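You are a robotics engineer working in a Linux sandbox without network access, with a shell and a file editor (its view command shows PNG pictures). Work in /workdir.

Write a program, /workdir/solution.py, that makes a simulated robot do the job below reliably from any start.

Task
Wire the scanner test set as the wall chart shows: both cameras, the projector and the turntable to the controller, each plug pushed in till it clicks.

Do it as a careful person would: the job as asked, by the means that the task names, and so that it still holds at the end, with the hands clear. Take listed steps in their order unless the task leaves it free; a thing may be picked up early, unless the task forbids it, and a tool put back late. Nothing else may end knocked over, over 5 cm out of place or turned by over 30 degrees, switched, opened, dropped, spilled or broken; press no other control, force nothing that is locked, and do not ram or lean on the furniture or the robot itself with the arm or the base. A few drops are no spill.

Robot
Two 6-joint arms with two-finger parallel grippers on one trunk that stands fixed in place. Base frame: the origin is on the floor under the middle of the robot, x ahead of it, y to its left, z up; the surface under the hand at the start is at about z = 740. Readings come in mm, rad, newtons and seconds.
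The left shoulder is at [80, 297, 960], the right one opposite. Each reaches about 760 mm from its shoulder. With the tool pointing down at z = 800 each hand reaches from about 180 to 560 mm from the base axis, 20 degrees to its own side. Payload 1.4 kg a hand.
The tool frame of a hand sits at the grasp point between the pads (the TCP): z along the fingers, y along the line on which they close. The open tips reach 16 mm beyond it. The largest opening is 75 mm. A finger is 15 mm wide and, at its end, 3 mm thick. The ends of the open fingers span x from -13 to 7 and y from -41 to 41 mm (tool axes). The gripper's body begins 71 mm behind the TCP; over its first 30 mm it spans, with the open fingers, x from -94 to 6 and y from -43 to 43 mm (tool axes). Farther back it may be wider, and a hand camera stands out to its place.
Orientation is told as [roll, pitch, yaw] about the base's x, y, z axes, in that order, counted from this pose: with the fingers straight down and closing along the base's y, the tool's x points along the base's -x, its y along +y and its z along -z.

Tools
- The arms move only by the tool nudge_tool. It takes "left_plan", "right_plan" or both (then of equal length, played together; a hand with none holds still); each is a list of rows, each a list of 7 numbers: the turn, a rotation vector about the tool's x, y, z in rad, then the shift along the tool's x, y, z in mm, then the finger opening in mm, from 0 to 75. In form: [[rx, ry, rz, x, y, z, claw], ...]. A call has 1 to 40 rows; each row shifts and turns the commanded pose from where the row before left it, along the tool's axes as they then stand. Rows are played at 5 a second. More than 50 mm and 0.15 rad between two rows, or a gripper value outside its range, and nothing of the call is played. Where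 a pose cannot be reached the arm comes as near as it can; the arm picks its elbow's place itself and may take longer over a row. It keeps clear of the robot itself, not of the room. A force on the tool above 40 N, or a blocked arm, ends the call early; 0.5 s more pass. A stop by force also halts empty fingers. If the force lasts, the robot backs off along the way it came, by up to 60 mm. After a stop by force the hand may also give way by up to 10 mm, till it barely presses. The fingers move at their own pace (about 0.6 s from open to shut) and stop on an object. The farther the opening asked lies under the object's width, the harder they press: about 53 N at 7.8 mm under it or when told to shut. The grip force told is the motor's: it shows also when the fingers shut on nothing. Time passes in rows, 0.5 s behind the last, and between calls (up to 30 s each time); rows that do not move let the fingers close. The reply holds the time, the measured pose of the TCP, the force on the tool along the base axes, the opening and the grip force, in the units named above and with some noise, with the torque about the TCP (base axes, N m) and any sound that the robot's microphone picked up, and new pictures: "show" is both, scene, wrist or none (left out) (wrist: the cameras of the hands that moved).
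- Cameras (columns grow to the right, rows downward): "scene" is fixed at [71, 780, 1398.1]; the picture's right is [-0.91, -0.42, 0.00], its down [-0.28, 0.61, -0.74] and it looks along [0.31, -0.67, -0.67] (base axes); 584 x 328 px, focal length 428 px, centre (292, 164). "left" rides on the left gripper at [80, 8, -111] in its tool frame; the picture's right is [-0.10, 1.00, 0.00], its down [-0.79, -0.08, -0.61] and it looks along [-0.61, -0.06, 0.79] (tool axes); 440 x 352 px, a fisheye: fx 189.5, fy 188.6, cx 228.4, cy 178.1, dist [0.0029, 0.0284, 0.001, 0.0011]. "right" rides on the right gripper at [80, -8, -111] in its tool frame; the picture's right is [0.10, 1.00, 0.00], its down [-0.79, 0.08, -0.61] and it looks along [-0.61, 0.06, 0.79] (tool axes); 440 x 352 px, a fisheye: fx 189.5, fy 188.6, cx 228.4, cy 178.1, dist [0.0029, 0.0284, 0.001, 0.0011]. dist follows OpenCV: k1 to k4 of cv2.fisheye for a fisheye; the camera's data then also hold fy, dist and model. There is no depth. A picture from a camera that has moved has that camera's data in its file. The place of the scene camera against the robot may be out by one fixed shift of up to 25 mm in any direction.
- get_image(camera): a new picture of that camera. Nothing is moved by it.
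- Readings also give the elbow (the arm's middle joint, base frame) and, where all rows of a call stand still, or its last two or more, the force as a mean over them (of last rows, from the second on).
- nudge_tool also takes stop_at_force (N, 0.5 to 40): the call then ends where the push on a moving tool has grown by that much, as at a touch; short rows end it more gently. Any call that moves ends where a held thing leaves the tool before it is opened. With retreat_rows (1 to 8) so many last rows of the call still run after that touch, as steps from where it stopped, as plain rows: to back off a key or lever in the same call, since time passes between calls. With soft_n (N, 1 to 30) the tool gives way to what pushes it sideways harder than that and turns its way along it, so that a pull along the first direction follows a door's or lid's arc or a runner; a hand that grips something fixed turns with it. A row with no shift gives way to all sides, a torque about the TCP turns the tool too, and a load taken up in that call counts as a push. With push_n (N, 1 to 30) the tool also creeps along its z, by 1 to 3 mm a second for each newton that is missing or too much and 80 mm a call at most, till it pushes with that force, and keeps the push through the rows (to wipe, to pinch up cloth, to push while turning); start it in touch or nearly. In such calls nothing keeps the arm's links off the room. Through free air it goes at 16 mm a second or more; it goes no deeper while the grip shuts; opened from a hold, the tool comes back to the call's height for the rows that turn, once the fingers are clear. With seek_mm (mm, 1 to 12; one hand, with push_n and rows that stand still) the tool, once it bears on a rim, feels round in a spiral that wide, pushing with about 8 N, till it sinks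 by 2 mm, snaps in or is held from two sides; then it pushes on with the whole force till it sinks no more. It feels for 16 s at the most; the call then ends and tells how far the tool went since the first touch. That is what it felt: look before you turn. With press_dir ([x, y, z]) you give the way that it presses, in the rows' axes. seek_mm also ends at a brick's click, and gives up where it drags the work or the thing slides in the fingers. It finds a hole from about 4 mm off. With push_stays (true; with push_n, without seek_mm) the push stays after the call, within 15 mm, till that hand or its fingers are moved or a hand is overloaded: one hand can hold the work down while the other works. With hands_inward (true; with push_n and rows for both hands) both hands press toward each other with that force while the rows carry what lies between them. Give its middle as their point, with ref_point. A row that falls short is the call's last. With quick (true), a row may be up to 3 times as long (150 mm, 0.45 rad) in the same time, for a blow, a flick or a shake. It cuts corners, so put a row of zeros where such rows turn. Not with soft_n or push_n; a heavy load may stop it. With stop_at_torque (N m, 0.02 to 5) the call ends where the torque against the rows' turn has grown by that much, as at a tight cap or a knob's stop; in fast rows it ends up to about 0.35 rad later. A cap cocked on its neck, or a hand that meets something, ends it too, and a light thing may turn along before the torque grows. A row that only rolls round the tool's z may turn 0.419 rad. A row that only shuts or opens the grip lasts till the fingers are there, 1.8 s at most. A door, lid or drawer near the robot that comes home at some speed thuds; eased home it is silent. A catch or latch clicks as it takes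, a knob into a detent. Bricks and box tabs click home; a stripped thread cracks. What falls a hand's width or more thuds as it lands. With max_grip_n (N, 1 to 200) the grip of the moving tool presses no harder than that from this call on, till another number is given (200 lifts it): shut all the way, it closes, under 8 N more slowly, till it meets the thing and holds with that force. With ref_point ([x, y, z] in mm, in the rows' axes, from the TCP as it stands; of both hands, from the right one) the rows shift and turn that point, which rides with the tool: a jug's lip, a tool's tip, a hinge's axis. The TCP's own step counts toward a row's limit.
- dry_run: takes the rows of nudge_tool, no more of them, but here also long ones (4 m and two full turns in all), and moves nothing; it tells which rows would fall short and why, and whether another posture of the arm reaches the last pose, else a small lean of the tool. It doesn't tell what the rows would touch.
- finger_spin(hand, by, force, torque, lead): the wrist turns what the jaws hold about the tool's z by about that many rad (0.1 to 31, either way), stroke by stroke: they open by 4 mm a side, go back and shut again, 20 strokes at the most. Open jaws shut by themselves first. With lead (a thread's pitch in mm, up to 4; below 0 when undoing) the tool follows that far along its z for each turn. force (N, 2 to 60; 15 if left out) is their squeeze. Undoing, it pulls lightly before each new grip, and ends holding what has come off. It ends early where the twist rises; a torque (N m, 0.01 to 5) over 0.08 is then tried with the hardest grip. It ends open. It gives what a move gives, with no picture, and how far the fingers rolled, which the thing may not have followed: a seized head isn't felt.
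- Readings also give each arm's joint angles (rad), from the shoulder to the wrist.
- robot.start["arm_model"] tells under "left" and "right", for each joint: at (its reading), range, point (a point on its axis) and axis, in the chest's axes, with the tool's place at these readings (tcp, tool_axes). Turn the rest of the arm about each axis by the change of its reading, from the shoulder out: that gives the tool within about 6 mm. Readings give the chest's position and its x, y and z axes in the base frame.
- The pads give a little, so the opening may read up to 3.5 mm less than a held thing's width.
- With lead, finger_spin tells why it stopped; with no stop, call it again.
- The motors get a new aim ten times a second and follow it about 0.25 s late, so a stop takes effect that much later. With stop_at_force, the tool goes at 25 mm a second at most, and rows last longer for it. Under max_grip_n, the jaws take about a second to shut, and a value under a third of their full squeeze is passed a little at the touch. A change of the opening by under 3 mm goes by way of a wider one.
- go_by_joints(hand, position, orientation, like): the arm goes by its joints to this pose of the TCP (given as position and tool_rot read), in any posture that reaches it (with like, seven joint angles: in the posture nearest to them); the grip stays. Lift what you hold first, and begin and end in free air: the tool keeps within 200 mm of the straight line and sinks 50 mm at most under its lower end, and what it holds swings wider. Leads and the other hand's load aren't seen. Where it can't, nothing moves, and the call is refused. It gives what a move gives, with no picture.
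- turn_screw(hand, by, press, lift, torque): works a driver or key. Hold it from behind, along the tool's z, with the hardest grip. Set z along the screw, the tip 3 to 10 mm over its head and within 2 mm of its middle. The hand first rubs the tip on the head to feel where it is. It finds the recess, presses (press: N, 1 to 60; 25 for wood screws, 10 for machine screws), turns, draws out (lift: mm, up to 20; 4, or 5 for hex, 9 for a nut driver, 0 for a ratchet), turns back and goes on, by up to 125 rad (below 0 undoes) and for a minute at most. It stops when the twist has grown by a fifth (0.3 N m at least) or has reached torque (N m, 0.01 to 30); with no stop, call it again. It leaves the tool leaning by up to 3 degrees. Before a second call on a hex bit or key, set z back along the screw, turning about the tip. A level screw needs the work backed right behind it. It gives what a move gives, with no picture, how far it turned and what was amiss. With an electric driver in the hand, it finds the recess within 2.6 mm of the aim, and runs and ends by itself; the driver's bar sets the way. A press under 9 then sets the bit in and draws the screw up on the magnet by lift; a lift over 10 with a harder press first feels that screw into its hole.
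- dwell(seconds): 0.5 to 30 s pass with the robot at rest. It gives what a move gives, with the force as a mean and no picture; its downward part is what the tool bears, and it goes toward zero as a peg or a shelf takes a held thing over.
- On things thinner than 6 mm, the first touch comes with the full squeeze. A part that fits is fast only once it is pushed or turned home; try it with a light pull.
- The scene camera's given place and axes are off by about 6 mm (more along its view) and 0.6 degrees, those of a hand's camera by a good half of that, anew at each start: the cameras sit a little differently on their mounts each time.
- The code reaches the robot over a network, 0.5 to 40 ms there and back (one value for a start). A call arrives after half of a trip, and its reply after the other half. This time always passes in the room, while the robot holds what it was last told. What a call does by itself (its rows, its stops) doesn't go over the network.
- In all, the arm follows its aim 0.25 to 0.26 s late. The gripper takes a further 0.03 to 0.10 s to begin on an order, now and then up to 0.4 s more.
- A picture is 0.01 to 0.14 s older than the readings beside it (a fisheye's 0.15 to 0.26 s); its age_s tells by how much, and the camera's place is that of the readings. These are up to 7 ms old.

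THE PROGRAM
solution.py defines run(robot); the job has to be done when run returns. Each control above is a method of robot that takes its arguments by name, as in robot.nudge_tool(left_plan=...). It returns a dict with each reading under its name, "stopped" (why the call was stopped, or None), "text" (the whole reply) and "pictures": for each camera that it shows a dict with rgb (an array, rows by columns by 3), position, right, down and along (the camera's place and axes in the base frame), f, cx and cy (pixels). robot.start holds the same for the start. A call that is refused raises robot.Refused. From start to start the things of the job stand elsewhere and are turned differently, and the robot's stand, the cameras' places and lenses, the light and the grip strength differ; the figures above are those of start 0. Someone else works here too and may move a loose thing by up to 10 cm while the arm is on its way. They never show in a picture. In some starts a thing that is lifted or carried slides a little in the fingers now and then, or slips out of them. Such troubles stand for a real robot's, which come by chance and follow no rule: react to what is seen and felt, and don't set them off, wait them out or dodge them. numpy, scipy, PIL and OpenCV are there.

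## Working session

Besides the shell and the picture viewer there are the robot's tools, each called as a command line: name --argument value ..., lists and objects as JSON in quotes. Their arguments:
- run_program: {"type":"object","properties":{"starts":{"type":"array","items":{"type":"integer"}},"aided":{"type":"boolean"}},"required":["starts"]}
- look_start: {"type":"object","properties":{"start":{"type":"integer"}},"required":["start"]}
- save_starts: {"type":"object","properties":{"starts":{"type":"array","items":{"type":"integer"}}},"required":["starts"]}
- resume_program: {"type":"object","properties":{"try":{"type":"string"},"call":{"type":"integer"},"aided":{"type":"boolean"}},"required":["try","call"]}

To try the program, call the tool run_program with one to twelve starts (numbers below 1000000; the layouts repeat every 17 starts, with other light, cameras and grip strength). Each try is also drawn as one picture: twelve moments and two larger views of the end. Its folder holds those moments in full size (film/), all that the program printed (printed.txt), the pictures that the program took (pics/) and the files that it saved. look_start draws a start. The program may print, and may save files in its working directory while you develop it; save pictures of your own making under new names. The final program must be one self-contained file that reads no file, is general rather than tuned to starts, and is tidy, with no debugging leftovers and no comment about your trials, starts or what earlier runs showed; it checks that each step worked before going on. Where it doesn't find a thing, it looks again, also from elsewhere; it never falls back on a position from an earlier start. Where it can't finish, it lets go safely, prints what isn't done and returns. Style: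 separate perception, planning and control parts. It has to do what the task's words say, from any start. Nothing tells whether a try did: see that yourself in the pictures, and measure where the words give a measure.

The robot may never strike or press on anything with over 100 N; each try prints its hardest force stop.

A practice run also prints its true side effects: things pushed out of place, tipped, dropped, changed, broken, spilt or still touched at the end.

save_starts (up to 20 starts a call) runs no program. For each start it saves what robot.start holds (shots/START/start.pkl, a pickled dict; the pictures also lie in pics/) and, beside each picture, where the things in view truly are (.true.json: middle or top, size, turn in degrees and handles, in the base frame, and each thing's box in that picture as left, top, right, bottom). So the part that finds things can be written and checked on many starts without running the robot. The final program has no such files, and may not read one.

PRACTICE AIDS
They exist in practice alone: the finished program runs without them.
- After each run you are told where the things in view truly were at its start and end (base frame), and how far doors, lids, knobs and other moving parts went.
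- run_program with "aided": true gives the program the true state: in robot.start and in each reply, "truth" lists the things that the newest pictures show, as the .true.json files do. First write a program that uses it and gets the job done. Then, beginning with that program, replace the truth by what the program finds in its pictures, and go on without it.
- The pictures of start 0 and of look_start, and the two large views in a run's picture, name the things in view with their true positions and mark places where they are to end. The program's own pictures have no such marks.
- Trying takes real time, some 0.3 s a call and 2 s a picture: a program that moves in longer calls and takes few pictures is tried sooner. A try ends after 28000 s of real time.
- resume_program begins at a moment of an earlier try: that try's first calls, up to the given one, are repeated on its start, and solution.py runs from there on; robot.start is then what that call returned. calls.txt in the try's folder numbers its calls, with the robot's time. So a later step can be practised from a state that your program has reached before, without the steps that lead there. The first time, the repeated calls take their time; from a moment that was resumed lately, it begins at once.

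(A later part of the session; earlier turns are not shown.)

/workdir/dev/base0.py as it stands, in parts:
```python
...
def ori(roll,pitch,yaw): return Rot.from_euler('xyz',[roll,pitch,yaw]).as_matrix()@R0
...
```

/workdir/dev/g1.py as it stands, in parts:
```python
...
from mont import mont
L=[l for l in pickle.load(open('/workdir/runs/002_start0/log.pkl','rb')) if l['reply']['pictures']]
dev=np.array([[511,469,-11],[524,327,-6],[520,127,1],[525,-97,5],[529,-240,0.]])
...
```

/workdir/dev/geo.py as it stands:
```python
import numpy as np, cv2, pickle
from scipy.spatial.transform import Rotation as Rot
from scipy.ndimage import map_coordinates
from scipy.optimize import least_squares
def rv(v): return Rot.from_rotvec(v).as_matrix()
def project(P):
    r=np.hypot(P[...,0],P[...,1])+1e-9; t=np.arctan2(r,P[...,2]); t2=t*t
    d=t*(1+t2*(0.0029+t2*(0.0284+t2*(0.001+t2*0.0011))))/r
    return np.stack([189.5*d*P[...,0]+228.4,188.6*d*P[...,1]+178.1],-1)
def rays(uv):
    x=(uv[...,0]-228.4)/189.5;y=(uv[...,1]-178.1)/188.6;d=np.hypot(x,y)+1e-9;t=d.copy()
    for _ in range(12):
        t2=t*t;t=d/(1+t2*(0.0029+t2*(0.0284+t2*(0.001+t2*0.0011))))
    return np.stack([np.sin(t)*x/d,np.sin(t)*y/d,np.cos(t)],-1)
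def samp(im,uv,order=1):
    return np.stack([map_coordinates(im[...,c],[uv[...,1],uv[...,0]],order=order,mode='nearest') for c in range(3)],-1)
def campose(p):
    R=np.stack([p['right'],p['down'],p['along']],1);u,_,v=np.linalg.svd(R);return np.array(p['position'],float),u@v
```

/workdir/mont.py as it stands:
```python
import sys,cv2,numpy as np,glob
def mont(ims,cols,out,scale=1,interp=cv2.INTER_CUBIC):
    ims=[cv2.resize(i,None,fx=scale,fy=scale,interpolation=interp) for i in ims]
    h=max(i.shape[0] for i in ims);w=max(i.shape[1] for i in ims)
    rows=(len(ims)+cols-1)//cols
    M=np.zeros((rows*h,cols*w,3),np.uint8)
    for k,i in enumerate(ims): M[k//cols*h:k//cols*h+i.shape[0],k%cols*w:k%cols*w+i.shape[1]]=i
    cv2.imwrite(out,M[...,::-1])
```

View /workdir/v/a.png

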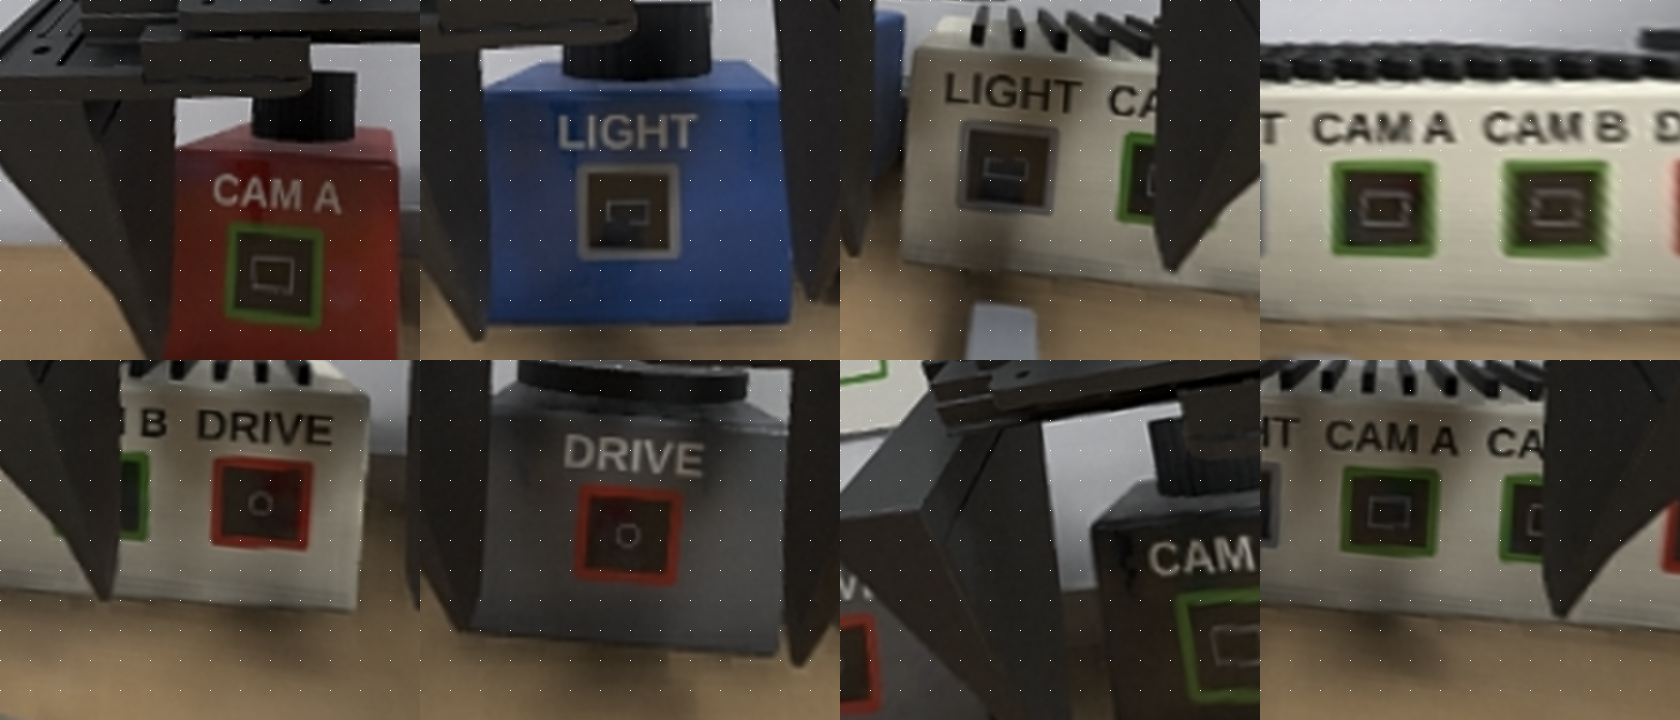

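```bash
cd /workdir; cat > dev/g2.py <<'E'
from geo import *
import sys; sys.path.insert(0,'/workdir')
from mont import mont
np.set_printoptions(suppress=True,linewidth=200)
L=[l for l in pickle.load(open('/workdir/runs/002_start0/log.pkl','rb')) if l['reply']['pictures']]
dev0=np.array([[511,469,-11],[524,327,-6],[520,127,1],[525,-97,5],[529,-240,0.]])
W=[85,110,240,110,85]; COL=[(120,30,24),(40,70,130),(150,146,126),(70,70,72),(34,34,30)]
G,Y,Rd=(70,105,35),(100,97,92),(130,35,25); TAB=(130,104,76); PL=(45,42,36)
names=['xf','zs','pitch','wo','ho','wi','hi','proud','H','dw','zb','proud_i']; g0=np.array([-48,40,55,17.5,16.5,14.5,13.5,0.5,80,0,0,0.5])
def edges(g):
    xf,zs,pt,wo,ho,wi,hi,pr,H,dw,zb,pri=g; E=[]
    SOC=[[(0,G)],[(0,Y)],[(1.5*pt,Y),(.5*pt,G),(-.5*pt,G),(-1.5*pt,Rd)],[(0,Rd)],[(0,G)]]
    for i in range(5):
        w=W[i]/2+dw
        E.append((i,(xf,-w+4,zb),(xf,w-4,zb),(0,0,-1),COL[i],TAB,W[i]//6))
        for s in (-1,1): E.append((i,(xf,s*w,4),(xf,s*w,70),(0,s,0),COL[i],None,10))
        for sy,c in SOC[i]:
            for a,b,ci,co,p in((wo,ho,c,COL[i],pr),(wi,hi,PL,c,pri)):
                for s in (-1,1):
                    E.append((i,(xf-p,sy+s*a,zs-b+3),(xf-p,sy+s*a,zs+b-3),(0,s,0),ci,co,6))
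                    E.append((i,(xf-p,sy-a+3,zs+s*b),(xf-p,sy+a-3,zs+s*b),(0,0,s),ci,co,6))
    return E
E0=edges(g0)
ID=np.concatenate([[e[0]]*e[6] for e in E0]); N=np.vstack([[e[3]]*e[6] for e in E0]).astype(float)
T=np.vstack([[np.subtract(e[2],e[1])/np.linalg.norm(np.subtract(e[2],e[1]))]*e[6] for e in E0])
SIL=np.concatenate([[e[5] is None]*e[6] for e in E0])
D=np.vstack([[np.subtract(e[5] or TAB,e[4])]*e[6] for e in E0]).astype(float); DM=np.linalg.norm(D,axis=1); D/=DM[:,None]
def pts(g,dev):
    P=np.vstack([np.linspace(e[1],e[2],e[6]) for e in edges(g)])
    Rz=np.array([rv([0,0,np.radians(a)]) for a in dev[:,2]])[ID]
    f=lambda v:np.einsum('nij,nj->ni',Rz,v)
    return f(P)+np.c_[dev[ID,:2],0*ID+740],f(T),f(N)
ims=[l['reply']['pictures'][l['side']]['rgb'].astype(np.float32) for l in L]
mask={s:cv2.dilate((np.max([im.max(2) for im,l in zip(ims,L) if l['side']==s],0)<85).astype(np.uint8),np.ones((7,7)))>0 for s in('left','right')}
read=[campose(l['reply']['pictures'][l['side']]) for l in L]
X=np.array([[-2.3,-0.6,-2.9,-2,3,1] if l['side']=='left' else [-.8,-1.8,-1.4,2,1,0] for l in L],float)
pose=lambda k,x:(read[k][0]+x[3:],read[k][1]@rv(np.radians(x[:3])))
g=g0.copy();dev=dev0.copy()
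for it,rng in enumerate([6,5,4,3,2,2,1.5,1.5]):
    P,Tw,Nw=pts(g,dev);obs=[]
    for k,l in enumerate(L):
        p,R=pose(k,X[k]);u=project((P-p)@R);t=project((P+Tw*.1-p)@R)-u;n=np.c_[-t[:,1],t[:,0]];n/=np.linalg.norm(n,axis=1)[:,None]
        sc=((project((P+Nw*.1-p)@R)-u)*n).sum(1)*10;n*=np.sign(sc)[:,None]
        ui=u.round().astype(int);ok=(np.hypot(u[:,0]-228,u[:,1]-178)<200)&(ui[:,1]>5)&(ui[:,1]<346)&(abs(sc)>0.45)
        ok[ok]&=~mask[l['side']][ui[ok,1],ui[ok,0]]
        ok&=~SIL|(((p-P)*Nw).sum(1)<-5)
        i=np.where(ok)[0];s=np.arange(-rng-.5,rng+.51,.25)
        pr=samp(ims[k],u[i,None]+s[:,None]*n[i,None],3);gr=pr[:,4:]-pr[:,:-4];s=s[2:-2]
        sc=np.where(SIL[i,None],np.linalg.norm(gr,axis=2),(gr*D[i,None]).sum(2));j=sc.argmax(1);good=(j>0)&(j<len(s)-1)&(sc.max(1)>8)
        j=j.clip(1,len(s)-2);a=np.arange(len(i));d=s[j]+.25*.5*(sc[a,j-1]-sc[a,j+1])/(sc[a,j-1]-2*sc[a,j]+sc[a,j+1]-1e-9)
        i=i[good];obs.append((i,n[i],(u[i]*n[i]).sum(1)+d[good]))
    def res(v):
        gg=v[:12];dd=v[12:27].reshape(5,3);XX=v[27:].reshape(-1,6);P=pts(gg,dd)[0];r=[]
        for k,(i,n,m) in enumerate(obs):
            p,R=pose(k,XX[k]);r.append((project((P[i]-p)@R)*n).sum(1)-m)
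        return np.concatenate(r+[(gg-g0)*.03,[gg[9]*3,gg[10]*3],(dd-dev0).ravel()*.5,(XX*[.02,.02,.02,.03,.03,.03]).ravel()])
    o=least_squares(res,np.r_[g,dev.ravel(),X.ravel()],loss='cauchy',f_scale=rng/5,max_nfev=6)
    v=o.x;g=v[:12];dev=v[12:27].reshape(5,3);X=v[27:].reshape(-1,6)
    print(len(o.fun),np.median(abs(o.fun)).round(3),dict(zip(names,g.round(2).tolist())))
print(dev.round(2))
out=[]
P=pts(g,dev)[0]
for k,l in enumerate(L):
    print(l['side'],l['p'],(read[k][1]@X[k,:3]).round(2),X[k,3:].round(1),len(obs[k][0]))
    if k in(2,4,6,12,16,18):
        p,R=pose(k,X[k]);o=cv2.resize(ims[k].astype(np.uint8),None,fx=3,fy=3,interpolation=cv2.INTER_CUBIC)
        for u in project((P[obs[k][0]]-p)@R): o[int(round(u[1]*3+1)),int(round(u[0]*3+1))]=(0,255,255)
        out.append(o[::-1,::-1][310:680,250:1120])
mont(out,2,'/workdir/v/a.png')
pickle.dump((g,dev,[pose(k,X[k]) for k in range(len(L))]),open('g2.pkl','wb'))
E
cd dev; time python3 g2.py
```

```text
6102 0.823 {'xf': -48.59, 'zs': 40.1, 'pitch': 55.69, 'wo': 17.05, 'ho': 16.09, 'wi': 14.65, 'hi': 13.98, 'proud': 1.3, 'H': 80.0, 'dw': 0.03, 'zb': 1.89, 'proud_i': 1.42}
6233 0.539 {'xf': -49.1, 'zs': 40.13, 'pitch': 55.83, 'wo': 16.96, 'ho': 16.11, 'wi': 14.58, 'hi': 13.78, 'proud': 1.6, 'H': 80.0, 'dw': -0.01, 'zb': 1.7, 'proud_i': 1.5}
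6310 0.312 {'xf': -50.43, 'zs': 40.46, 'pitch': 56.17, 'wo': 16.97, 'ho': 16.02, 'wi': 14.01, 'hi': 12.88, 'proud': 1.89, 'H': 80.0, 'dw': -0.36, 'zb': 2.2, 'proud_i': 1.55}
6283 0.267 {'xf': -50.41, 'zs': 40.48, 'pitch': 56.19, 'wo': 17.03, 'ho': 16.08, 'wi': 13.87, 'hi': 12.69, 'proud': 1.79, 'H': 80.0, 'dw': -0.32, 'zb': 2.09, 'proud_i': 1.57}
5969 0.224 {'xf': -50.4, 'zs': 40.47, 'pitch': 56.2, 'wo': 17.04, 'ho': 16.1, 'wi': 13.74, 'hi': 12.62, 'proud': 1.78, 'H': 80.0, 'dw': -0.32, 'zb': 2.09, 'proud_i': 1.58}
6027 0.199 {'xf': -53.04, 'zs': 39.76, 'pitch': 55.66, 'wo': 16.87, 'ho': 15.95, 'wi': 13.5, 'hi': 12.45, 'proud': 1.55, 'H': 80.0, 'dw': -1.41, 'zb': 1.75, 'proud_i': 1.43}
6099 0.18 {'xf': -53.06, 'zs': 39.81, 'pitch': 55.66, 'wo': 16.86, 'ho': 15.97, 'wi': 13.45, 'hi': 12.43, 'proud': 1.55, 'H': 80.0, 'dw': -1.45, 'zb': 1.82, 'proud_i': 1.46}
6126 0.177 {'xf': -53.06, 'zs': 39.81, 'pitch': 55.66, 'wo': 16.87, 'ho': 15.97, 'wi': 13.44, 'hi': 12.42, 'proud': 1.56, 'H': 80.0, 'dw': -1.45, 'zb': 1.81, 'proud_i': 1.46}
[[ 512.23  462.69  -11.74]
 [ 523.64  322.65   -6.69]
 [ 519.7   125.05    0.26]
 [ 521.13  -95.79    5.11]
 [ 524.04 -237.09    0.03]]
left [330. 300. 900.] [-2.72 -1.35  0.63] [-0.4  1.5 -0.6] 45
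left [380. 470. 820.] [-2.59 -1.91  0.44] [ 0.6 -2.4  0.7] 204
left [420. 470. 790.] [-2.62 -2.49  0.4 ] [-1.  -1.6 -0.7] 213
left [380. 327. 820.] [-2.81 -1.88  0.27] [-1.5 -0.3  1.2] 285
left [420. 327. 790.] [-2.8  -1.46  0.53] [-1.5 -0.8  3.2] 292
left [380. 210. 820.] [-2.86 -0.66  0.35] [-1.5 -0.4  4.4] 334
left [420. 210. 790.] [-2.81 -0.92  0.45] [-2.8 -1.6  3.8] 341
left [380. 150. 820.] [-2.73 -0.45  0.6 ] [-2.7 -0.9  3.4] 280
left [420. 150. 790.] [-2.66 -0.71  0.62] [-3.9 -1.8  2.9] 284
left [380. 100. 820.] [-2.71 -0.38  0.5 ] [-2.3  0.3  1.9] 266
left [420. 100. 790.] [-2.57  0.18  0.79] [-3.  -1.7  4.5] 283
left [380.  40. 820.] [-2.57 -0.17  0.69] [-3.  -0.3  1. ] 334
left [420.  40. 790.] [-2.46 -0.15  0.72] [-4.7 -0.8  1.9] 340
left [347. 478. 820.] [-2.13 -3.17  0.7 ] [ 0.3 -3.2 -2.6] 206
left [347. 478. 785.] [-2.49 -2.88  0.02] [ 1.7 -1.6 -2.3] 221
right [ 380. -240.  820.] [-1.1   0.61 -0.98] [-0.9  2.8 -0.6] 172
right [ 420. -240.  790.] [-1.11  0.16 -0.67] [-0.4  4.2 -0.7] 175
right [380. -97. 820.] [-1.85  0.27 -1.25] [4.  1.3 0.6] 265
right [420. -97. 790.] [-2.05  0.44 -1.38] [1.7 2.9 0.8] 264
right [380.  40. 820.] [-2.03 -0.71 -1.09] [ 4.1 -1.5 -3.9] 312
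right [420.  40. 790.] [-2.24 -0.44 -1.15] [ 1.6 -1.4 -3.2] 311
right [380. 100. 820.] [-2.32 -0.27 -1.44] [ 5.9  0.4 -3.1] 285
right [420. 100. 790.] [-2.35 -0.87 -1.29] [ 1.8 -1.4 -5.3] 247
real	0m9.424s
user	0m12.942s
sys	0m0.188s
```

View /workdir/v/a.png

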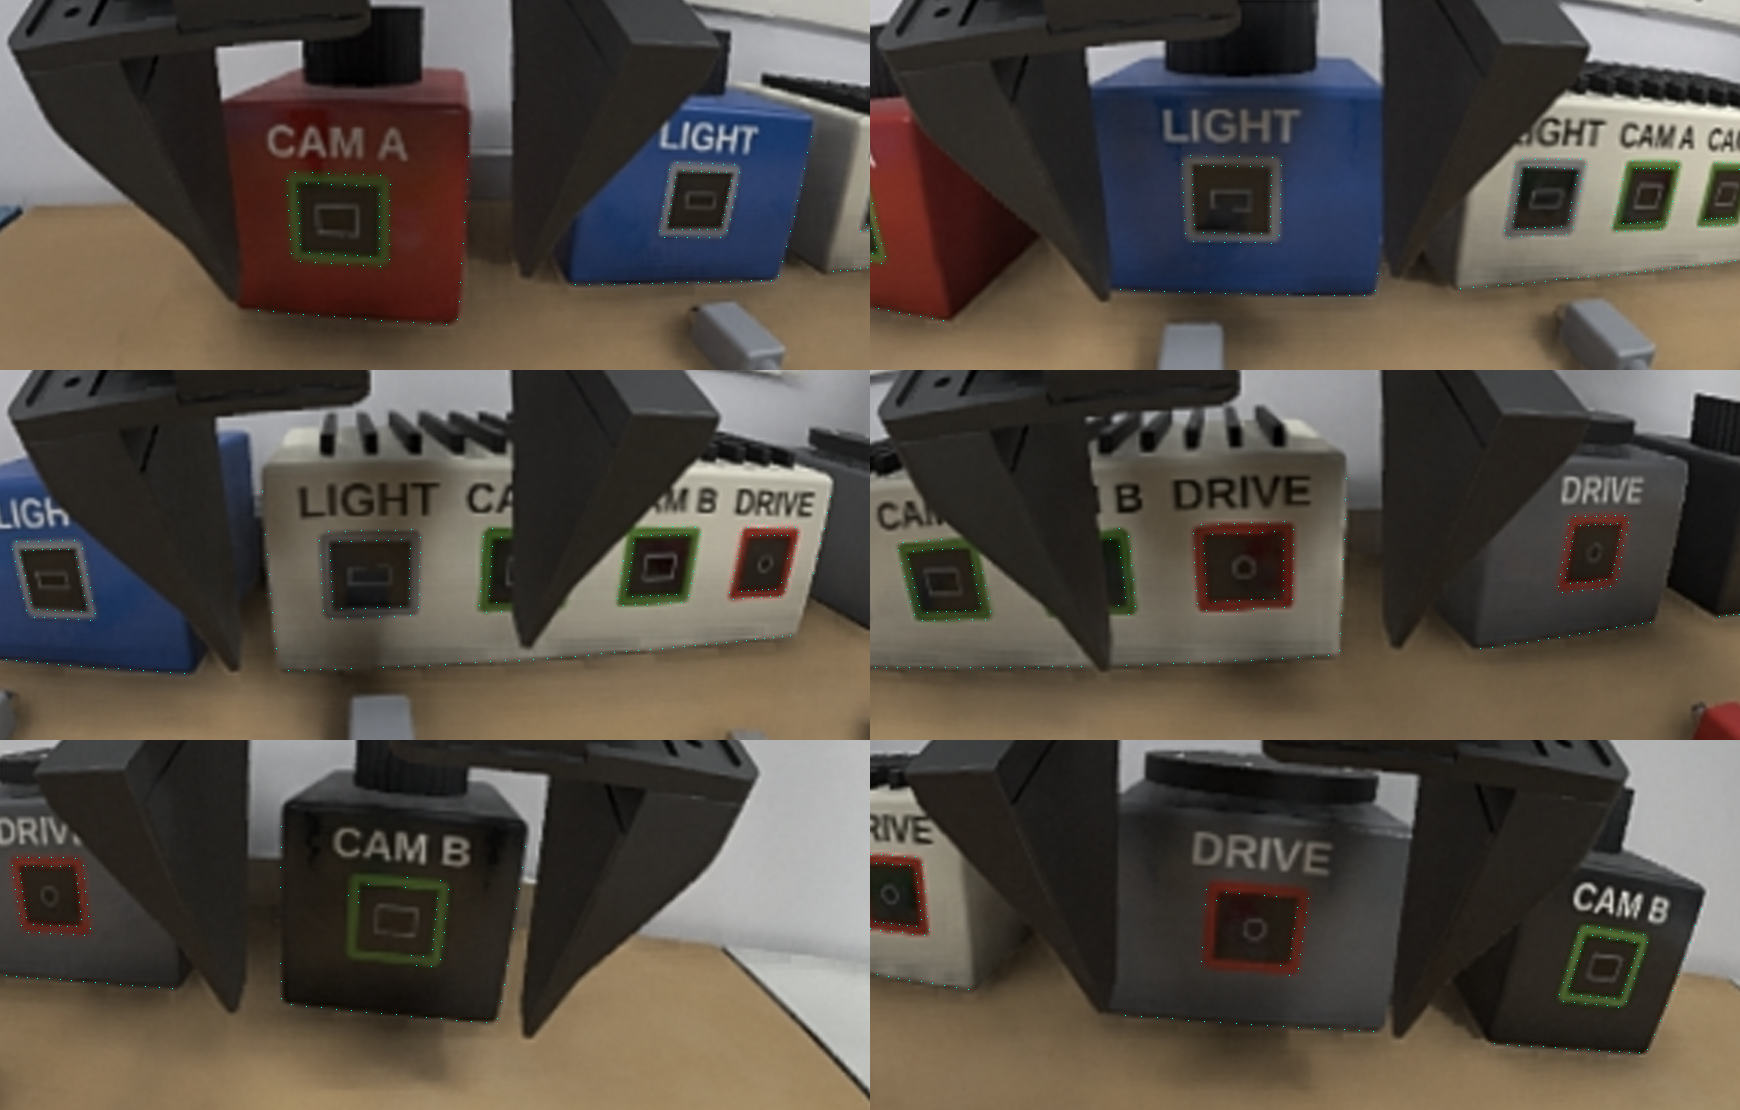

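```bash
cd /workdir; cat > dev/kin.py <<'E'
import numpy as np
from scipy.spatial.transform import Rotation as Rot
class Chain:
    def __init__(s,m,chest=(0,0,960)):
        s.use=[i for i,a in enumerate(m['axis']) if np.linalg.norm(a)>.5]
        s.at=np.array(m['at'])[s.use]; s.pt=np.array(m['point'])[s.use]+chest; a=np.array(m['axis'])[s.use]; s.ax=a/np.linalg.norm(a,axis=1)[:,None]
        s.rng=np.array(m['range'])[s.use]; s.tcp=np.array(m['tcp'])+chest
        u,_,v=np.linalg.svd(np.array(m['tool_axes']).T); s.R=u@v
    def fk(s,q,jac=False):
        R=np.eye(3);t=np.zeros(3);A=[];P=[]
        Rs=Rot.from_rotvec(s.ax*(q-s.at)[:,None]).as_matrix()
        for i in range(6):
            A.append(R@s.ax[i]);P.append(R@s.pt[i]+t)
            t=t+R@(s.pt[i]-Rs[i]@s.pt[i]);R=R@Rs[i]
        p=R@s.tcp+t
        if jac:
            A=np.array(A);return p,R@s.R,np.vstack([np.cross(A,p-np.array(P)).T,A.T])
        return p,R@s.R
    def ik(s,p,R,q):
        q=q.copy()
        for _ in range(40):
            a,B,J=s.fk(q,True);e=np.r_[p-a,Rot.from_matrix(R@B.T).as_rotvec()]
            d=np.linalg.solve(J,e);q+=d*min(1,.3/max(abs(d).max(),1e-9))
            if abs(d).max()<1e-7:break
        return q
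E
cat > dev/k1.py <<'E'
from kin import *; from base0 import *
np.set_printoptions(suppress=True,linewidth=200)
L=pickle.load(open('/workdir/runs/002_start0/log.pkl','rb'));s=pickle.load(open('/workdir/shots/0/start.pkl','rb'))
C={k:Chain(v) for k,v in s['arm_model'].items()}
for l in L[:24]+L[-9:]:
    c=C[l['side']];r=l['reply'];q=np.array(r[l['side']+'_joint angles'])[c.use];p,R=c.fk(q)
    qc=c.ik(l['p'],l['R'],q)
    print(l['side'][0],l['p'],(p-r[l['side']+'_position']).round(1),qc.round(2),((q-qc)*1000).round(0))
c=C['left'];print(c.fk(c.ik(np.array([450,200,780.]),ori(0,-.6,0),c.at),True)[2].round(2))
for pit in (-30,-40,-50):
  for p,yaw in [((290,300,750),0),((307,28,750),-13),((307,28,750),30),((500,-60,780),5),((460,30,750),27),((324,362,750),-20),((450,500,780),-12)]:
    print(pit,p,yaw,c.ik(np.array(p,float),ori(0,np.radians(pit),np.radians(yaw)),c.at).round(2))
E
cd dev; python3 k1.py
```

```text
r [ 300. -300.  950.] [ 0.1  0.3 -0.2] [-0.    0.05  1.89  1.2   1.57 -0.  ] [  5.  12. -13.  13.   3.  33.]
l [330. 300. 900.] [-0.  -0.  -0.3] [0.   0.05 2.08 0.84 1.57 0.  ] [  5.  12. -17.  19.   3.  10.]
l [380. 470. 820.] [ 0.1 -0.2  0.1] [-0.55  0.29  2.21  0.18  1.3  -0.49] [  1. -16.   3.  10.  14.   9.]
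l [420. 470. 790.] [ 0.2 -0.3 -0. ] [-0.49  0.47  2.09  0.11  1.33 -0.44] [ -6. -25.  33.   6. -10. -10.]
l [380. 327. 820.] [-0.2  0.   0. ] [-0.1   0.13  2.43  0.06  1.52 -0.08] [-10.  14. -12.   5. -11. -11.]
l [420. 327. 790.] [-0.  -0.2 -0.1] [-0.09  0.35  2.3  -0.03  1.53 -0.07] [ -9. -11.  22.   7.  -8. -10.]
l [380. 210. 820.] [-0.3  0.  -0.4] [0.32 0.18 2.37 0.09 1.73 0.28] [ -5.  18.  -5. -16. -11. -11.]
l [420. 210. 790.] [-0.1  0.1 -0.1] [0.28 0.38 2.24 0.01 1.71 0.24] [  6. -18.  21.  15.   7.   8.]
l [380. 150. 820.] [0.1 0.  0.2] [0.5  0.26 2.26 0.16 1.81 0.44] [ -2.  11.  11.  -8. -10.  -6.]
l [420. 150. 790.] [ 0.4 -0.2  0.5] [0.44 0.45 2.14 0.08 1.79 0.39] [ 12. -26.  32.  13.  16.  16.]
l [380. 100. 820.] [-0.1  0.4 -0.4] [0.63 0.35 2.13 0.23 1.87 0.56] [ -4.  20.  26. -18.  -8.  -7.]
l [420. 100. 790.] [-0.3 -0.2  0.1] [0.57 0.52 2.01 0.16 1.84 0.5 ] [  6. -19.  28.  10.  13.  12.]
l [380.  40. 820.] [-0.3  0.4 -0.4] [0.76 0.47 1.93 0.34 1.92 0.69] [ -0.  22.  24. -14. -10.  -5.]
l [420.  40. 790.] [ 0.1 -0.1 -0.2] [0.69 0.63 1.82 0.28 1.89 0.62] [ 10. -16.  18.  17.  16.  16.]
l [347. 478. 820.] [-0.3 -0.6 -0.5] [-0.63  0.22  2.3   0.19  1.27 -0.57] [  4. -15.  18. -16.  16.  14.]
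l [347. 478. 785.] [-0.2  0.2  0. ] [-0.63  0.33  2.35  0.03  1.27 -0.57] [  2. -18. -12.  17.  15.   8.]
l [347. 479. 785.] [-0.1  0.6  0.1] [-0.64  0.33  2.34  0.03  1.27 -0.57] [  3. -20.  -9.  13.  14.  10.]
l [347. 480. 785.] [-0.1  0.6 -0.1] [-0.64  0.33  2.34  0.04  1.27 -0.57] [  6. -21.  -6.  12.  15.  10.]
l [347. 481. 785.] [-0.2 -0.2 -0.2] [-0.64  0.33  2.34  0.04  1.27 -0.57] [  7. -22.  -2.  10.  14.  11.]
l [347. 482. 785.] [-0.4  0.3 -0.2] [-0.64  0.34  2.33  0.04  1.27 -0.58] [  6. -24.   1.   8.  16.  12.]
l [347. 483. 785.] [-0.1  0.4  0.1] [-0.65  0.34  2.33  0.04  1.26 -0.58] [  6. -24.   4.   6.  15.  11.]
l [347. 484. 785.] [-0.5  0.1 -0.5] [-0.65  0.34  2.33  0.04  1.26 -0.58] [  8. -22.   7.   4.  16.  13.]
l [347. 483. 785.] [-0.4 -0.1 -0.5] [-0.65  0.34  2.33  0.04  1.26 -0.58] [  5. -20.   4.   6.  14.  11.]
l [347. 482. 785.] [-0.2 -0.3 -0.4] [-0.64  0.34  2.33  0.04  1.27 -0.58] [  4. -18.   1.   8.  13.   8.]
l [330. 350. 950.] [ 0.1  0.2 -0. ] [-0.17  0.02  1.91  1.04  1.54 -0.17] [-13.  16.  20. -51. -19. -30.]
r [ 380. -240.  820.] [ 0.1 -0.4 -0.1] [0.21 0.15 2.4  0.07 1.68 0.19] [-16.  -8. -13.  22. -18. -16.]
r [ 420. -240.  790.] [-0.2  0.1 -0.2] [ 0.19  0.36  2.28 -0.02  1.66  0.16] [  6. -20.  14.  25.  -2.   6.]
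r [380. -97. 820.] [0.1 0.1 0.2] [0.64 0.35 2.12 0.24 1.87 0.57] [  1. -13.  17. -16. -13.  -9.]
r [420. -97. 790.] [ 0.7 -0.3  0.7] [0.57 0.53 2.   0.16 1.85 0.51] [  7. -21.  18.  22.  14.  15.]
r [380.  40. 820.] [-0.   0.4  0.5] [0.89 0.68 1.59 0.53 1.97 0.82] [  1. -27.  12. -12. -15. -11.]
r [420.  40. 790.] [ 0.4 -0.1  0.1] [0.82 0.82 1.47 0.48 1.95 0.75] [  0. -25.  17.  20.  11.  12.]
r [380. 100. 820.] [-0.1 -0.2 -0.3] [0.97 0.87 1.24 0.72 2.   0.9 ] [ -7. -30.  24. -20. -18. -19.]
r [420. 100. 790.] [ 0.2 -0.   1. ] [0.9  1.01 1.1  0.69 1.97 0.83] [ -3. -32.  30.   7.   5.   8.]
[[-100.   -172.37 -396.96 -214.53   39.07    0.01]
 [-390.     51.85  119.41   64.54  161.43  -44.05]
 [  -0.   -382.28 -260.98  -95.68   13.87    0.  ]
 [   0.      0.29    0.29    0.29    0.8    -0.56]
 [   0.      0.96    0.96    0.96   -0.24   -0.  ]
 [  -1.      0.      0.     -0.      0.55    0.83]]
-30 (290, 300, 750) 0 [ 0.    0.18  2.88 -0.44  1.57  0.  ]
-30 (307, 28, 750) -13 [ 0.91  0.53  2.23 -0.03  1.89  0.61]
-30 (307, 28, 750) 30 [0.96 0.65 1.95 0.48 2.09 1.47]
-30 (500, -60, 780) 5 [0.74 1.17 0.84 0.77 1.95 0.76]
-30 (460, 30, 750) 27 [0.68 0.92 1.44 0.55 2.04 1.09]
-30 (324, 362, 750) -20 [-0.34  0.3   2.65 -0.22  1.25 -0.62]
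-30 (450, 500, 780) -12 [-0.54  0.64  1.84  0.26  1.22 -0.68]
-40 (290, 300, 750) 0 [ 0.    0.28  3.04 -0.87  1.57  0.  ]
-40 (307, 28, 750) -13 [ 0.97  0.51  2.37 -0.29  2.02  0.61]
-40 (307, 28, 750) 30 [1.03 0.68 1.95 0.5  2.27 1.55]
-40 (500, -60, 780) 5 [0.78 1.05 1.14 0.46 2.09 0.74]
-40 (460, 30, 750) 27 [0.74 0.9  1.54 0.41 2.22 1.11]
-40 (324, 362, 750) -20 [-0.42  0.32  2.77 -0.49  1.11 -0.64]
-40 (450, 500, 780) -12 [-0.59  0.6   2.    0.02  1.09 -0.67]
-50 (290, 300, 750) 0 [ 0.    0.7   3.16 -1.59  1.57  0.  ]
-50 (307, 28, 750) -13 [ 1.03  0.55  2.48 -0.59  2.15  0.59]
-50 (307, 28, 750) 30 [1.11 0.74 1.92 0.55 2.44 1.66]
-50 (500, -60, 780) 5 [0.82 0.98 1.35 0.18 2.22 0.69]
-50 (460, 30, 750) 27 [0.79 0.9  1.62 0.27 2.39 1.11]
-50 (324, 362, 750) -20 [-0.51  0.43  2.87 -0.82  0.95 -0.64]
-50 (450, 500, 780) -12 [-0.65  0.59  2.13 -0.25  0.95 -0.64]
```

```bash
cd /workdir; cat > dev/base1.py <<'E'
import pickle, time
np.set_printoptions(suppress=True,linewidth=200)
R0=np.diag([-1.,1,-1])
def ori(roll,pitch,yaw): return Rot.from_euler('xyz',[roll,pitch,yaw]).as_matrix()@R0
def od(r,p,y): return ori(*np.radians([r,p,y]))
LOG=[]
class Arm:
    def __init__(s,robot,side):
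        s.r=robot; s.side=side; s.last=robot.start; s.claw=75; s.c=Chain(robot.start['arm_model'][side])
        s.p,s.R=s.pose(); s.qc=s.q()
    def pose(s): return np.array(s.last[s.side+'_position']),ori(*s.last[s.side+'_tool_rot'])
    def q(s):
        q=np.array(s.last[s.side+'_joint angles'])[s.c.use];p,R=s.pose();a,B,J=s.c.fk(q,True)
        w=np.r_[[1/.15]*3,[1/.001]*3]
        return q+np.linalg.lstsq(np.vstack([J*w[:,None],np.eye(6)/.0006]),np.r_[np.r_[p-a,Rot.from_matrix(R@B.T).as_rotvec()]*w,np.zeros(6)],rcond=None)[0]
    def line(s,p,R=None,step=30,hold=0):
        p=np.array(p,float);R=s.R if R is None else R
        rv=Rot.from_matrix(s.R.T@R).as_rotvec()
        n=int(max(1,np.ceil(np.linalg.norm(p-s.p)/step),np.ceil(np.linalg.norm(rv)/0.12)))
        return [(s.p+(p-s.p)*t,s.R@Rot.from_rotvec(rv*t).as_matrix()) for t in list(np.arange(1,n+1)/n)+[1]*hold]
    def rows(s,poses):
        out=[]
        for p,R in poses:
            out.append([float(x) for x in (*Rot.from_matrix(s.R.T@R).as_rotvec(),*(s.R.T@(p-s.p)),s.claw)]);s.p,s.R=p,R;s.qc=s.c.ik(p,R,s.qc)
        return out
    def jp(s,qs): return [s.c.fk(q) for q in qs]
def play(tag,*jobs,**kw):
    r=jobs[0][0].r.nudge_tool(**{a.side+'_plan':a.rows(p) for a,p in jobs},**kw)
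    for a,_ in jobs:
        a.last=r;mp,mR=a.pose()
        print(tag,a.side[0],r['time_s'],a.p.round(1),'err',(mp-a.p).round(1),'dq',((a.q()-a.qc)*1000).round(1),'F',r[a.side+'_contact_force'],'w',r[a.side+'_width'],r['stopped'] or '',r.get('sound',''))
        LOG.append(dict(tag=tag,side=a.side,p=a.p,R=a.R,qc=a.qc,q=a.q(),reply=r))
    return r
def save(): pickle.dump(LOG,open('log.pkl','wb'))
E
cat > dev/e2.py <<'E'
def run(robot):
    L=Arm(robot,'left'); R=Arm(robot,'right'); A=(L,R)
    c=[t for t in robot.start['truth'] if t['name']=='scan controller'][0]['centre'] if isinstance(robot.start['truth'],list) else [t for t in robot.start['truth']['things'] if t['name']=='scan controller'][0]['centre']
    fx,cy=c[0]-54,c[1]
    def both(tag,pl,pr,pit,yl=0,yr=0,roll=0,**kw): return play(tag,*pad([(L,L.line(pl,od(roll,pit,yl),hold=2)),(R,R.line(pr,od(-roll,pit,yr),hold=2))]),**kw)
    def pad(j):
        n=max(len(p) for _,p in j); return [(a,p+[p[-1]]*(n-len(p))) for a,p in j]
    both('wall',[430,480,1050],[430,-420,1050],-50,show='wrist')
    for w in (34,18):
        L.claw=R.claw=w; play('wall',*[(a,a.line(a.p,hold=5)) for a in A],show='wrist')
    L.claw=R.claw=75
    both('cal',[330,cy+170,870],[330,cy-170,870],-25,show='wrist')
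    both('cal',[fx-100,cy+330,820],[fx-100,cy-20,820],-30,show='wrist')
    both('cal',[fx-60,cy+340,795],[fx-60,cy+30,795],-35,10,-10,show='wrist')
    both('cal',[fx-60,cy+210,795],[fx-60,cy-85,795],-35,-10,10,show='wrist')
    both('cal',[fx-150,cy+210,795],[fx-150,cy-210,795],-35,-25,25,show='wrist')
    both('cal',[fx-100,cy+150,795],[fx-100,cy-210,795],-30,25,-25,show='wrist')
    both('cal',[fx-60,cy+85,795],[fx-60,cy-210,795],-40,0,0,5,show='wrist')
    both('cal',[fx-60,cy-30,795],[fx-60,cy-340,795],-35,0,0,show='wrist')
    both('cal',[fx-130,cy+30,810],[fx-130,cy-340,810],-35,0,0,-5,show='wrist')
    for ys in ((30,-340),(210,-85)):
        both('cal',[fx-70,cy+ys[0],815],[fx-70,cy+ys[1],815],-35)
        q0=[a.qc.copy() for a in A]
        S=np.array([1,1,1,1,-1,1.])*np.array([.6,1,1.3,1,1,1])*.001
        def j(tag,vals,**kw): play(tag,*[(a,a.jp([q+S*v for v in vals])) for a,q in zip(A,q0)],**kw)
        j('j-',[-20,-40,-50]); j('ramp+',np.linspace(-40,20,12),show='wrist'); j('rest',[20]); j('rest',[20]*15)
        for v in (22,24,26,28): j('step',[v])
        j('j+',[40,50]); j('ramp-',np.linspace(40,-20,12),show='wrist')
        for v in (-10,0,10,14,18,22,26,30): j('step%d'%v,[v])
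        j('dith',[-40,36,-32,29,-26,23,-20,18,-16,14,-12,10,-8,6,-4,0],show='wrist')
        j('j+',[30,50]);j('dith2',np.repeat([-36,32,-28,25,-22,19,-16,13,-10,6,0],2))
        j('j-',[-30,-50]);j('dith3',[-40,36,-32,29,-26,23,-20,18,-16,14,-12,10,-8,6,-4,0])
        j('j-',[-30,-50]);j('fast+',[-15,20]);j('j+',[50]);j('fast-',[15,-20]);j('slow+',np.linspace(10,40,30))
    save()
E
cat dev/kin.py dev/base1.py dev/e2.py > solution.py
```

```text
(no output)
```

run_program --starts '[1,7]' --aided true

```text
start 1: the program crashed; ended at 51 s after 32 calls; force stops 0; side effects: none; picture: runs/003_start1/film.png
truly, at the start (base frame, mm): green data lead middle [308.0, 272.0, 743.0]; green data plug middle [402.0, 104.0, 748.0], turned -91.0 degrees; green data plug middle [410.0, 436.0, 748.0], turned -91.0 degrees; grey trigger lead middle [365.0, 215.0, 744.0]; grey trigger plug middle [450.0, 176.0, 748.0], turned -67.0 degrees; grey trigger plug middle [397.0, 302.0, 748.0], turned -67.0 degrees; red drive lead middle [368.0, -68.0, 744.0]; red drive plug middle [448.0, -21.0, 748.0], turned -107.0 degrees; red drive plug middle [408.0, -151.0, 748.0], turned -107.0 degrees; green data lead middle [281.0, -128.0, 743.0]; green data plug middle [336.0, 56.0, 748.0], turned -76.0 degrees; green data plug middle [416.0, -266.0, 748.0], turned -76.0 degrees; fringe projector middle [558.0, 291.0, 795.0], turned -91.0 degrees; small turntable middle [563.0, -126.0, 787.0], turned -89.0 degrees; scan controller middle [568.0, 73.0, 784.0], turned -86.0 degrees; black camera middle [561.0, -249.0, 795.0], turned -93.0 degrees
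truly, at the end (base frame, mm): green data lead middle [306.0, 272.0, 743.0]; green data plug middle [396.0, 98.0, 748.0], turned -94.0 degrees; green data plug middle [410.0, 436.0, 748.0], turned -91.0 degrees; grey trigger lead middle [365.0, 215.0, 744.0]; grey trigger plug middle [450.0, 176.0, 748.0], turned -67.0 degrees; grey trigger plug middle [397.0, 302.0, 748.0], turned -67.0 degrees; red drive lead middle [368.0, -68.0, 744.0]; red drive plug middle [448.0, -21.0, 748.0], turned -107.0 degrees; red drive plug middle [408.0, -151.0, 748.0], turned -107.0 degrees; green data lead middle [281.0, -128.0, 743.0]; green data plug middle [336.0, 56.0, 748.0], turned -76.0 degrees; green data plug middle [416.0, -266.0, 748.0], turned -76.0 degrees; black camera middle [561.0, -249.0, 795.0], turned -93.0 degrees; scan controller middle [568.0, 73.0, 784.0], turned -86.0 degrees; small turntable middle [563.0, -126.0, 787.0], turned -89.0 degrees; fringe projector middle [558.0, 291.0, 795.0], turned -91.0 degrees
q [  0.5  10.3  -9.1 -16.5  13.1  -5.3] F [3.4, -2.3, -1.1] w 74.8  
step10 r 47.4 [ 434.8 -263.6  806.8] err [11.1 -4.   7. ] dq [ -8.4  -0.9 -19.1 -13.3   6.2 -21.3] F [0.9, -0.7, 2.6] w 74.5  
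step14 l 48.2 [430.8 103.6 802.7] err [ 6.  -0.7  1.1] dq [ -0.8   6.2  -6.1 -18.9  12.1  -7.3] F [3.4, -1.7, -1.0] w 74.8  
step14 r 48.2 [ 431.  -262.2  803.6] err [10.3 -4.7  7. ] dq [-10.6  -4.9 -13.1 -17.2   5.  -20.3] F [-0.3, -0.2, 2.1] w 74.5  
step18 l 49.0 [427.  103.8 799.3] err [ 7.1 -0.4  2.9] dq [ -2.5   2.2  -7.4 -18.1  12.9 -11. ] F [3.0, -1.3, 0.4] w 74.8  
step18 r 49.0 [ 427.2 -260.9  800.4] err [13.3 -5.2  9.9] dq [-13.3  -9.  -18.5 -17.3   3.2 -22.5] F [1.5, 0.4, 1.7] w 74.5  
step22 l 49.7 [423.2 104.1 795.9] err [ 8.1 -0.3  4.7] dq [ -4.9  -0.4 -11.7 -13.1   9.9 -14.9] F [1.5, 0.3, 0.3] w 74.8  
step22 r 49.7 [ 423.4 -259.6  797.3] err [13.9 -5.8 11.1] dq [-15.2 -12.6 -20.2 -14.3   3.7 -21.4] F [0.4, -0.6, 2.0] w 74.5  
step26 l 50.4 [419.3 104.4 792.6] err [9.  0.  6.5] dq [ -6.5  -4.7 -12.6 -11.8   8.2 -18.4] F [3.1, -0.7, 0.2] w 74.8  
step26 r 50.4 [ 419.5 -258.3  794.3] err [14.  -6.5 11.4] dq [-17.6 -15.8 -18.  -15.    4.1 -18.5] F [-0.2, -0.7, 2.5] w 74.5  
step30 l 51.2 [415.4 104.7 789.4] err [8.9 0.4 6.6] dq [ -7.9  -8.1  -9.2 -12.5   8.8 -12.9] F [2.2, 0.2, 0.8] w 74.8  
step30 r 51.2 [ 415.6 -257.1  791.3] err [11.8 -5.4  9.7] dq [-13.1 -14.8 -13.8 -13.7   6.9 -19.1] F [-1.0, -1.3, 1.8] w 74.5  
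Traceback (most recent call last):
  File "solution.py", line 89, in run
    j('dith',[-40,36,-32,29,-26,23,-20,18,-16,14,-12,10,-8,6,-4,0],show='wrist')
    ~^^^^^^^^^^^^^^^^^^^^^^^^^^^^^^^^^^^^^^^^^^^^^^^^^^^^^^^^^^^^^^^^^^^^^^^^^^^
  File "solution.py", line 84, in j
    def j(tag,vals,**kw): play(tag,*[(a,a.jp([q+S*v for v in vals])) for a,q in zip(A,q0)],**kw)
                          ~~~~^^^^^^^^^^^^^^^^^^^^^^^^^^^^^^^^^^^^^^^^^^^^^^^^^^^^^^^^^^^^^^^^^^
  File "solution.py", line 53, in play
    r=jobs[0][0].r.nudge_tool(**{a.side+'_plan':a.rows(p) for a,p in jobs},**kw)
Refused: row 1 steps farther than a row can; nothing moved

start 7: the program crashed; ended at 51 s after 32 calls; force stops 0; side effects: none; picture: runs/003_start7/film.png
truly, at the start (base frame, mm): green data lead middle [236.0, 190.0, 743.0]; green data plug middle [344.0, 30.0, 748.0], turned -87.0 degrees; green data plug middle [324.0, 362.0, 748.0], turned -87.0 degrees; grey trigger lead middle [329.0, 190.0, 744.0]; grey trigger plug middle [357.0, 101.0, 748.0], turned -116.0 degrees; grey trigger plug middle [416.0, 224.0, 748.0], turned -116.0 degrees; red drive lead middle [315.0, -128.0, 744.0]; red drive plug middle [391.0, -76.0, 748.0], turned -103.0 degrees; red drive plug middle [361.0, -208.0, 748.0], turned -103.0 degrees; green data lead middle [294.0, -194.0, 743.0]; green data plug middle [373.0, -18.0, 748.0], turned -83.0 degrees; green data plug middle [410.0, -348.0, 748.0], turned -83.0 degrees; small turntable middle [506.0, -199.0, 787.0], turned -86.0 degrees; fringe projector middle [523.0, 228.0, 795.0], turned -84.0 degrees; scan controller middle [519.0, 8.0, 784.0], turned -96.0 degrees; black camera middle [527.0, -323.0, 795.0], turned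 -89.0 degrees
truly, at the end (base frame, mm): green data lead middle [236.0, 190.0, 743.0]; green data plug middle [344.0, 30.0, 748.0], turned -87.0 degrees; green data plug middle [324.0, 362.0, 748.0], turned -87.0 degrees; grey trigger lead middle [329.0, 190.0, 744.0]; grey trigger plug middle [357.0, 101.0, 748.0], turned -116.0 degrees; grey trigger plug middle [416.0, 224.0, 748.0], turned -116.0 degrees; red drive lead middle [315.0, -128.0, 744.0]; red drive plug middle [391.0, -76.0, 748.0], turned -103.0 degrees; red drive plug middle [361.0, -208.0, 748.0], turned -103.0 degrees; green data lead middle [294.0, -195.0, 743.0]; green data plug middle [373.0, -26.0, 748.0], turned -89.0 degrees; green data plug middle [410.0, -348.0, 748.0], turned -83.0 degrees; scan controller middle [519.0, 8.0, 784.0], turned -96.0 degrees; black camera middle [527.0, -323.0, 795.0], turned -89.0 degrees; small turntable middle [506.0, -199.0, 787.0], turned -86.0 degrees; fringe projector middle [523.0, 228.0, 795.0], turned -84.0 degrees
 [ -8.   -1.  -18.8 -12.1  11.5 -17.4] F [1.9, -1.6, 0.2] w 75.0  
step10 r 46.6 [ 386.3 -326.9  807.5] err [13.2 -5.6  8.6] dq [ -3.1  -3.5 -21.8 -18.4  15.5 -12.8] F [-0.2, -1.2, 2.0] w 75.0  
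step14 l 47.4 [382.5  41.3 803. ] err [9.9 0.1 6.3] dq [ -9.3  -5.4  -9.  -16.4  15.9 -15.4] F [1.5, -0.3, 0.1] w 75.0  
step14 r 47.4 [ 382.8 -324.9  804.6] err [ 9.9 -5.2  6.9] dq [ -4.4  -6.5 -10.4 -22.4  13.7 -11.7] F [0.7, -1.0, 1.7] w 75.0  
step18 l 48.2 [378.9  42.3 799.7] err [11.5 -1.4  8.6] dq [ -8.6  -9.  -12.3 -18.1  17.7 -12.6] F [2.2, 0.0, 1.7] w 75.0  
step18 r 48.2 [ 379.2 -322.9  801.7] err [12.3 -5.6  8.6] dq [ -4.9  -8.7 -14.8 -23.2  12.5 -13.9] F [-1.1, -1.9, 2.0] w 75.0  
step22 l 48.9 [375.3  43.4 796.4] err [12.3 -1.5 10.2] dq [-10.8 -13.5 -12.3 -17.6  15.2 -15.3] F [1.3, 0.5, 2.6] w 75.0  
step22 r 48.9 [ 375.6 -320.9  798.9] err [12.7 -6.1  9. ] dq [ -3.9  -9.3 -16.8 -20.4  16.6 -13.2] F [0.7, -1.9, 2.7] w 75.0  
step26 l 49.9 [371.6  44.5 793.2] err [12.6 -2.5 11.2] dq [-11.4 -17.5 -11.  -19.9  10.6 -17.4] F [-0.5, 0.8, 1.4] w 75.0  
step26 r 49.9 [ 372.  -318.9  796.2] err [12.6 -5.4  8.7] dq [ -4.9 -10.2 -15.2 -21.5  12.5  -9.8] F [0.3, -1.2, 2.1] w 75.0  
step30 l 50.6 [368.   45.7 790. ] err [14.3 -4.3 12.8] dq [ -9.9 -17.7 -15.4 -23.2  15.2 -14.5] F [1.2, 1.0, 2.9] w 75.0  
step30 r 50.6 [ 368.3 -317.   793.5] err [12.3 -5.6  8.8] dq [ -5.4 -12.2 -14.9 -19.5  12.6 -13.8] F [-0.4, -0.6, 2.5] w 75.0  
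Traceback (most recent call last):
  File "solution.py", line 89, in run
    j('dith',[-40,36,-32,29,-26,23,-20,18,-16,14,-12,10,-8,6,-4,0],show='wrist')
    ~^^^^^^^^^^^^^^^^^^^^^^^^^^^^^^^^^^^^^^^^^^^^^^^^^^^^^^^^^^^^^^^^^^^^^^^^^^^
  File "solution.py", line 84, in j
    def j(tag,vals,**kw): play(tag,*[(a,a.jp([q+S*v for v in vals])) for a,q in zip(A,q0)],**kw)
                          ~~~~^^^^^^^^^^^^^^^^^^^^^^^^^^^^^^^^^^^^^^^^^^^^^^^^^^^^^^^^^^^^^^^^^^
  File "solution.py", line 53, in play
    r=jobs[0][0].r.nudge_tool(**{a.side+'_plan':a.rows(p) for a,p in jobs},**kw)
Refused: row 1 steps farther than a row can; nothing moved
```

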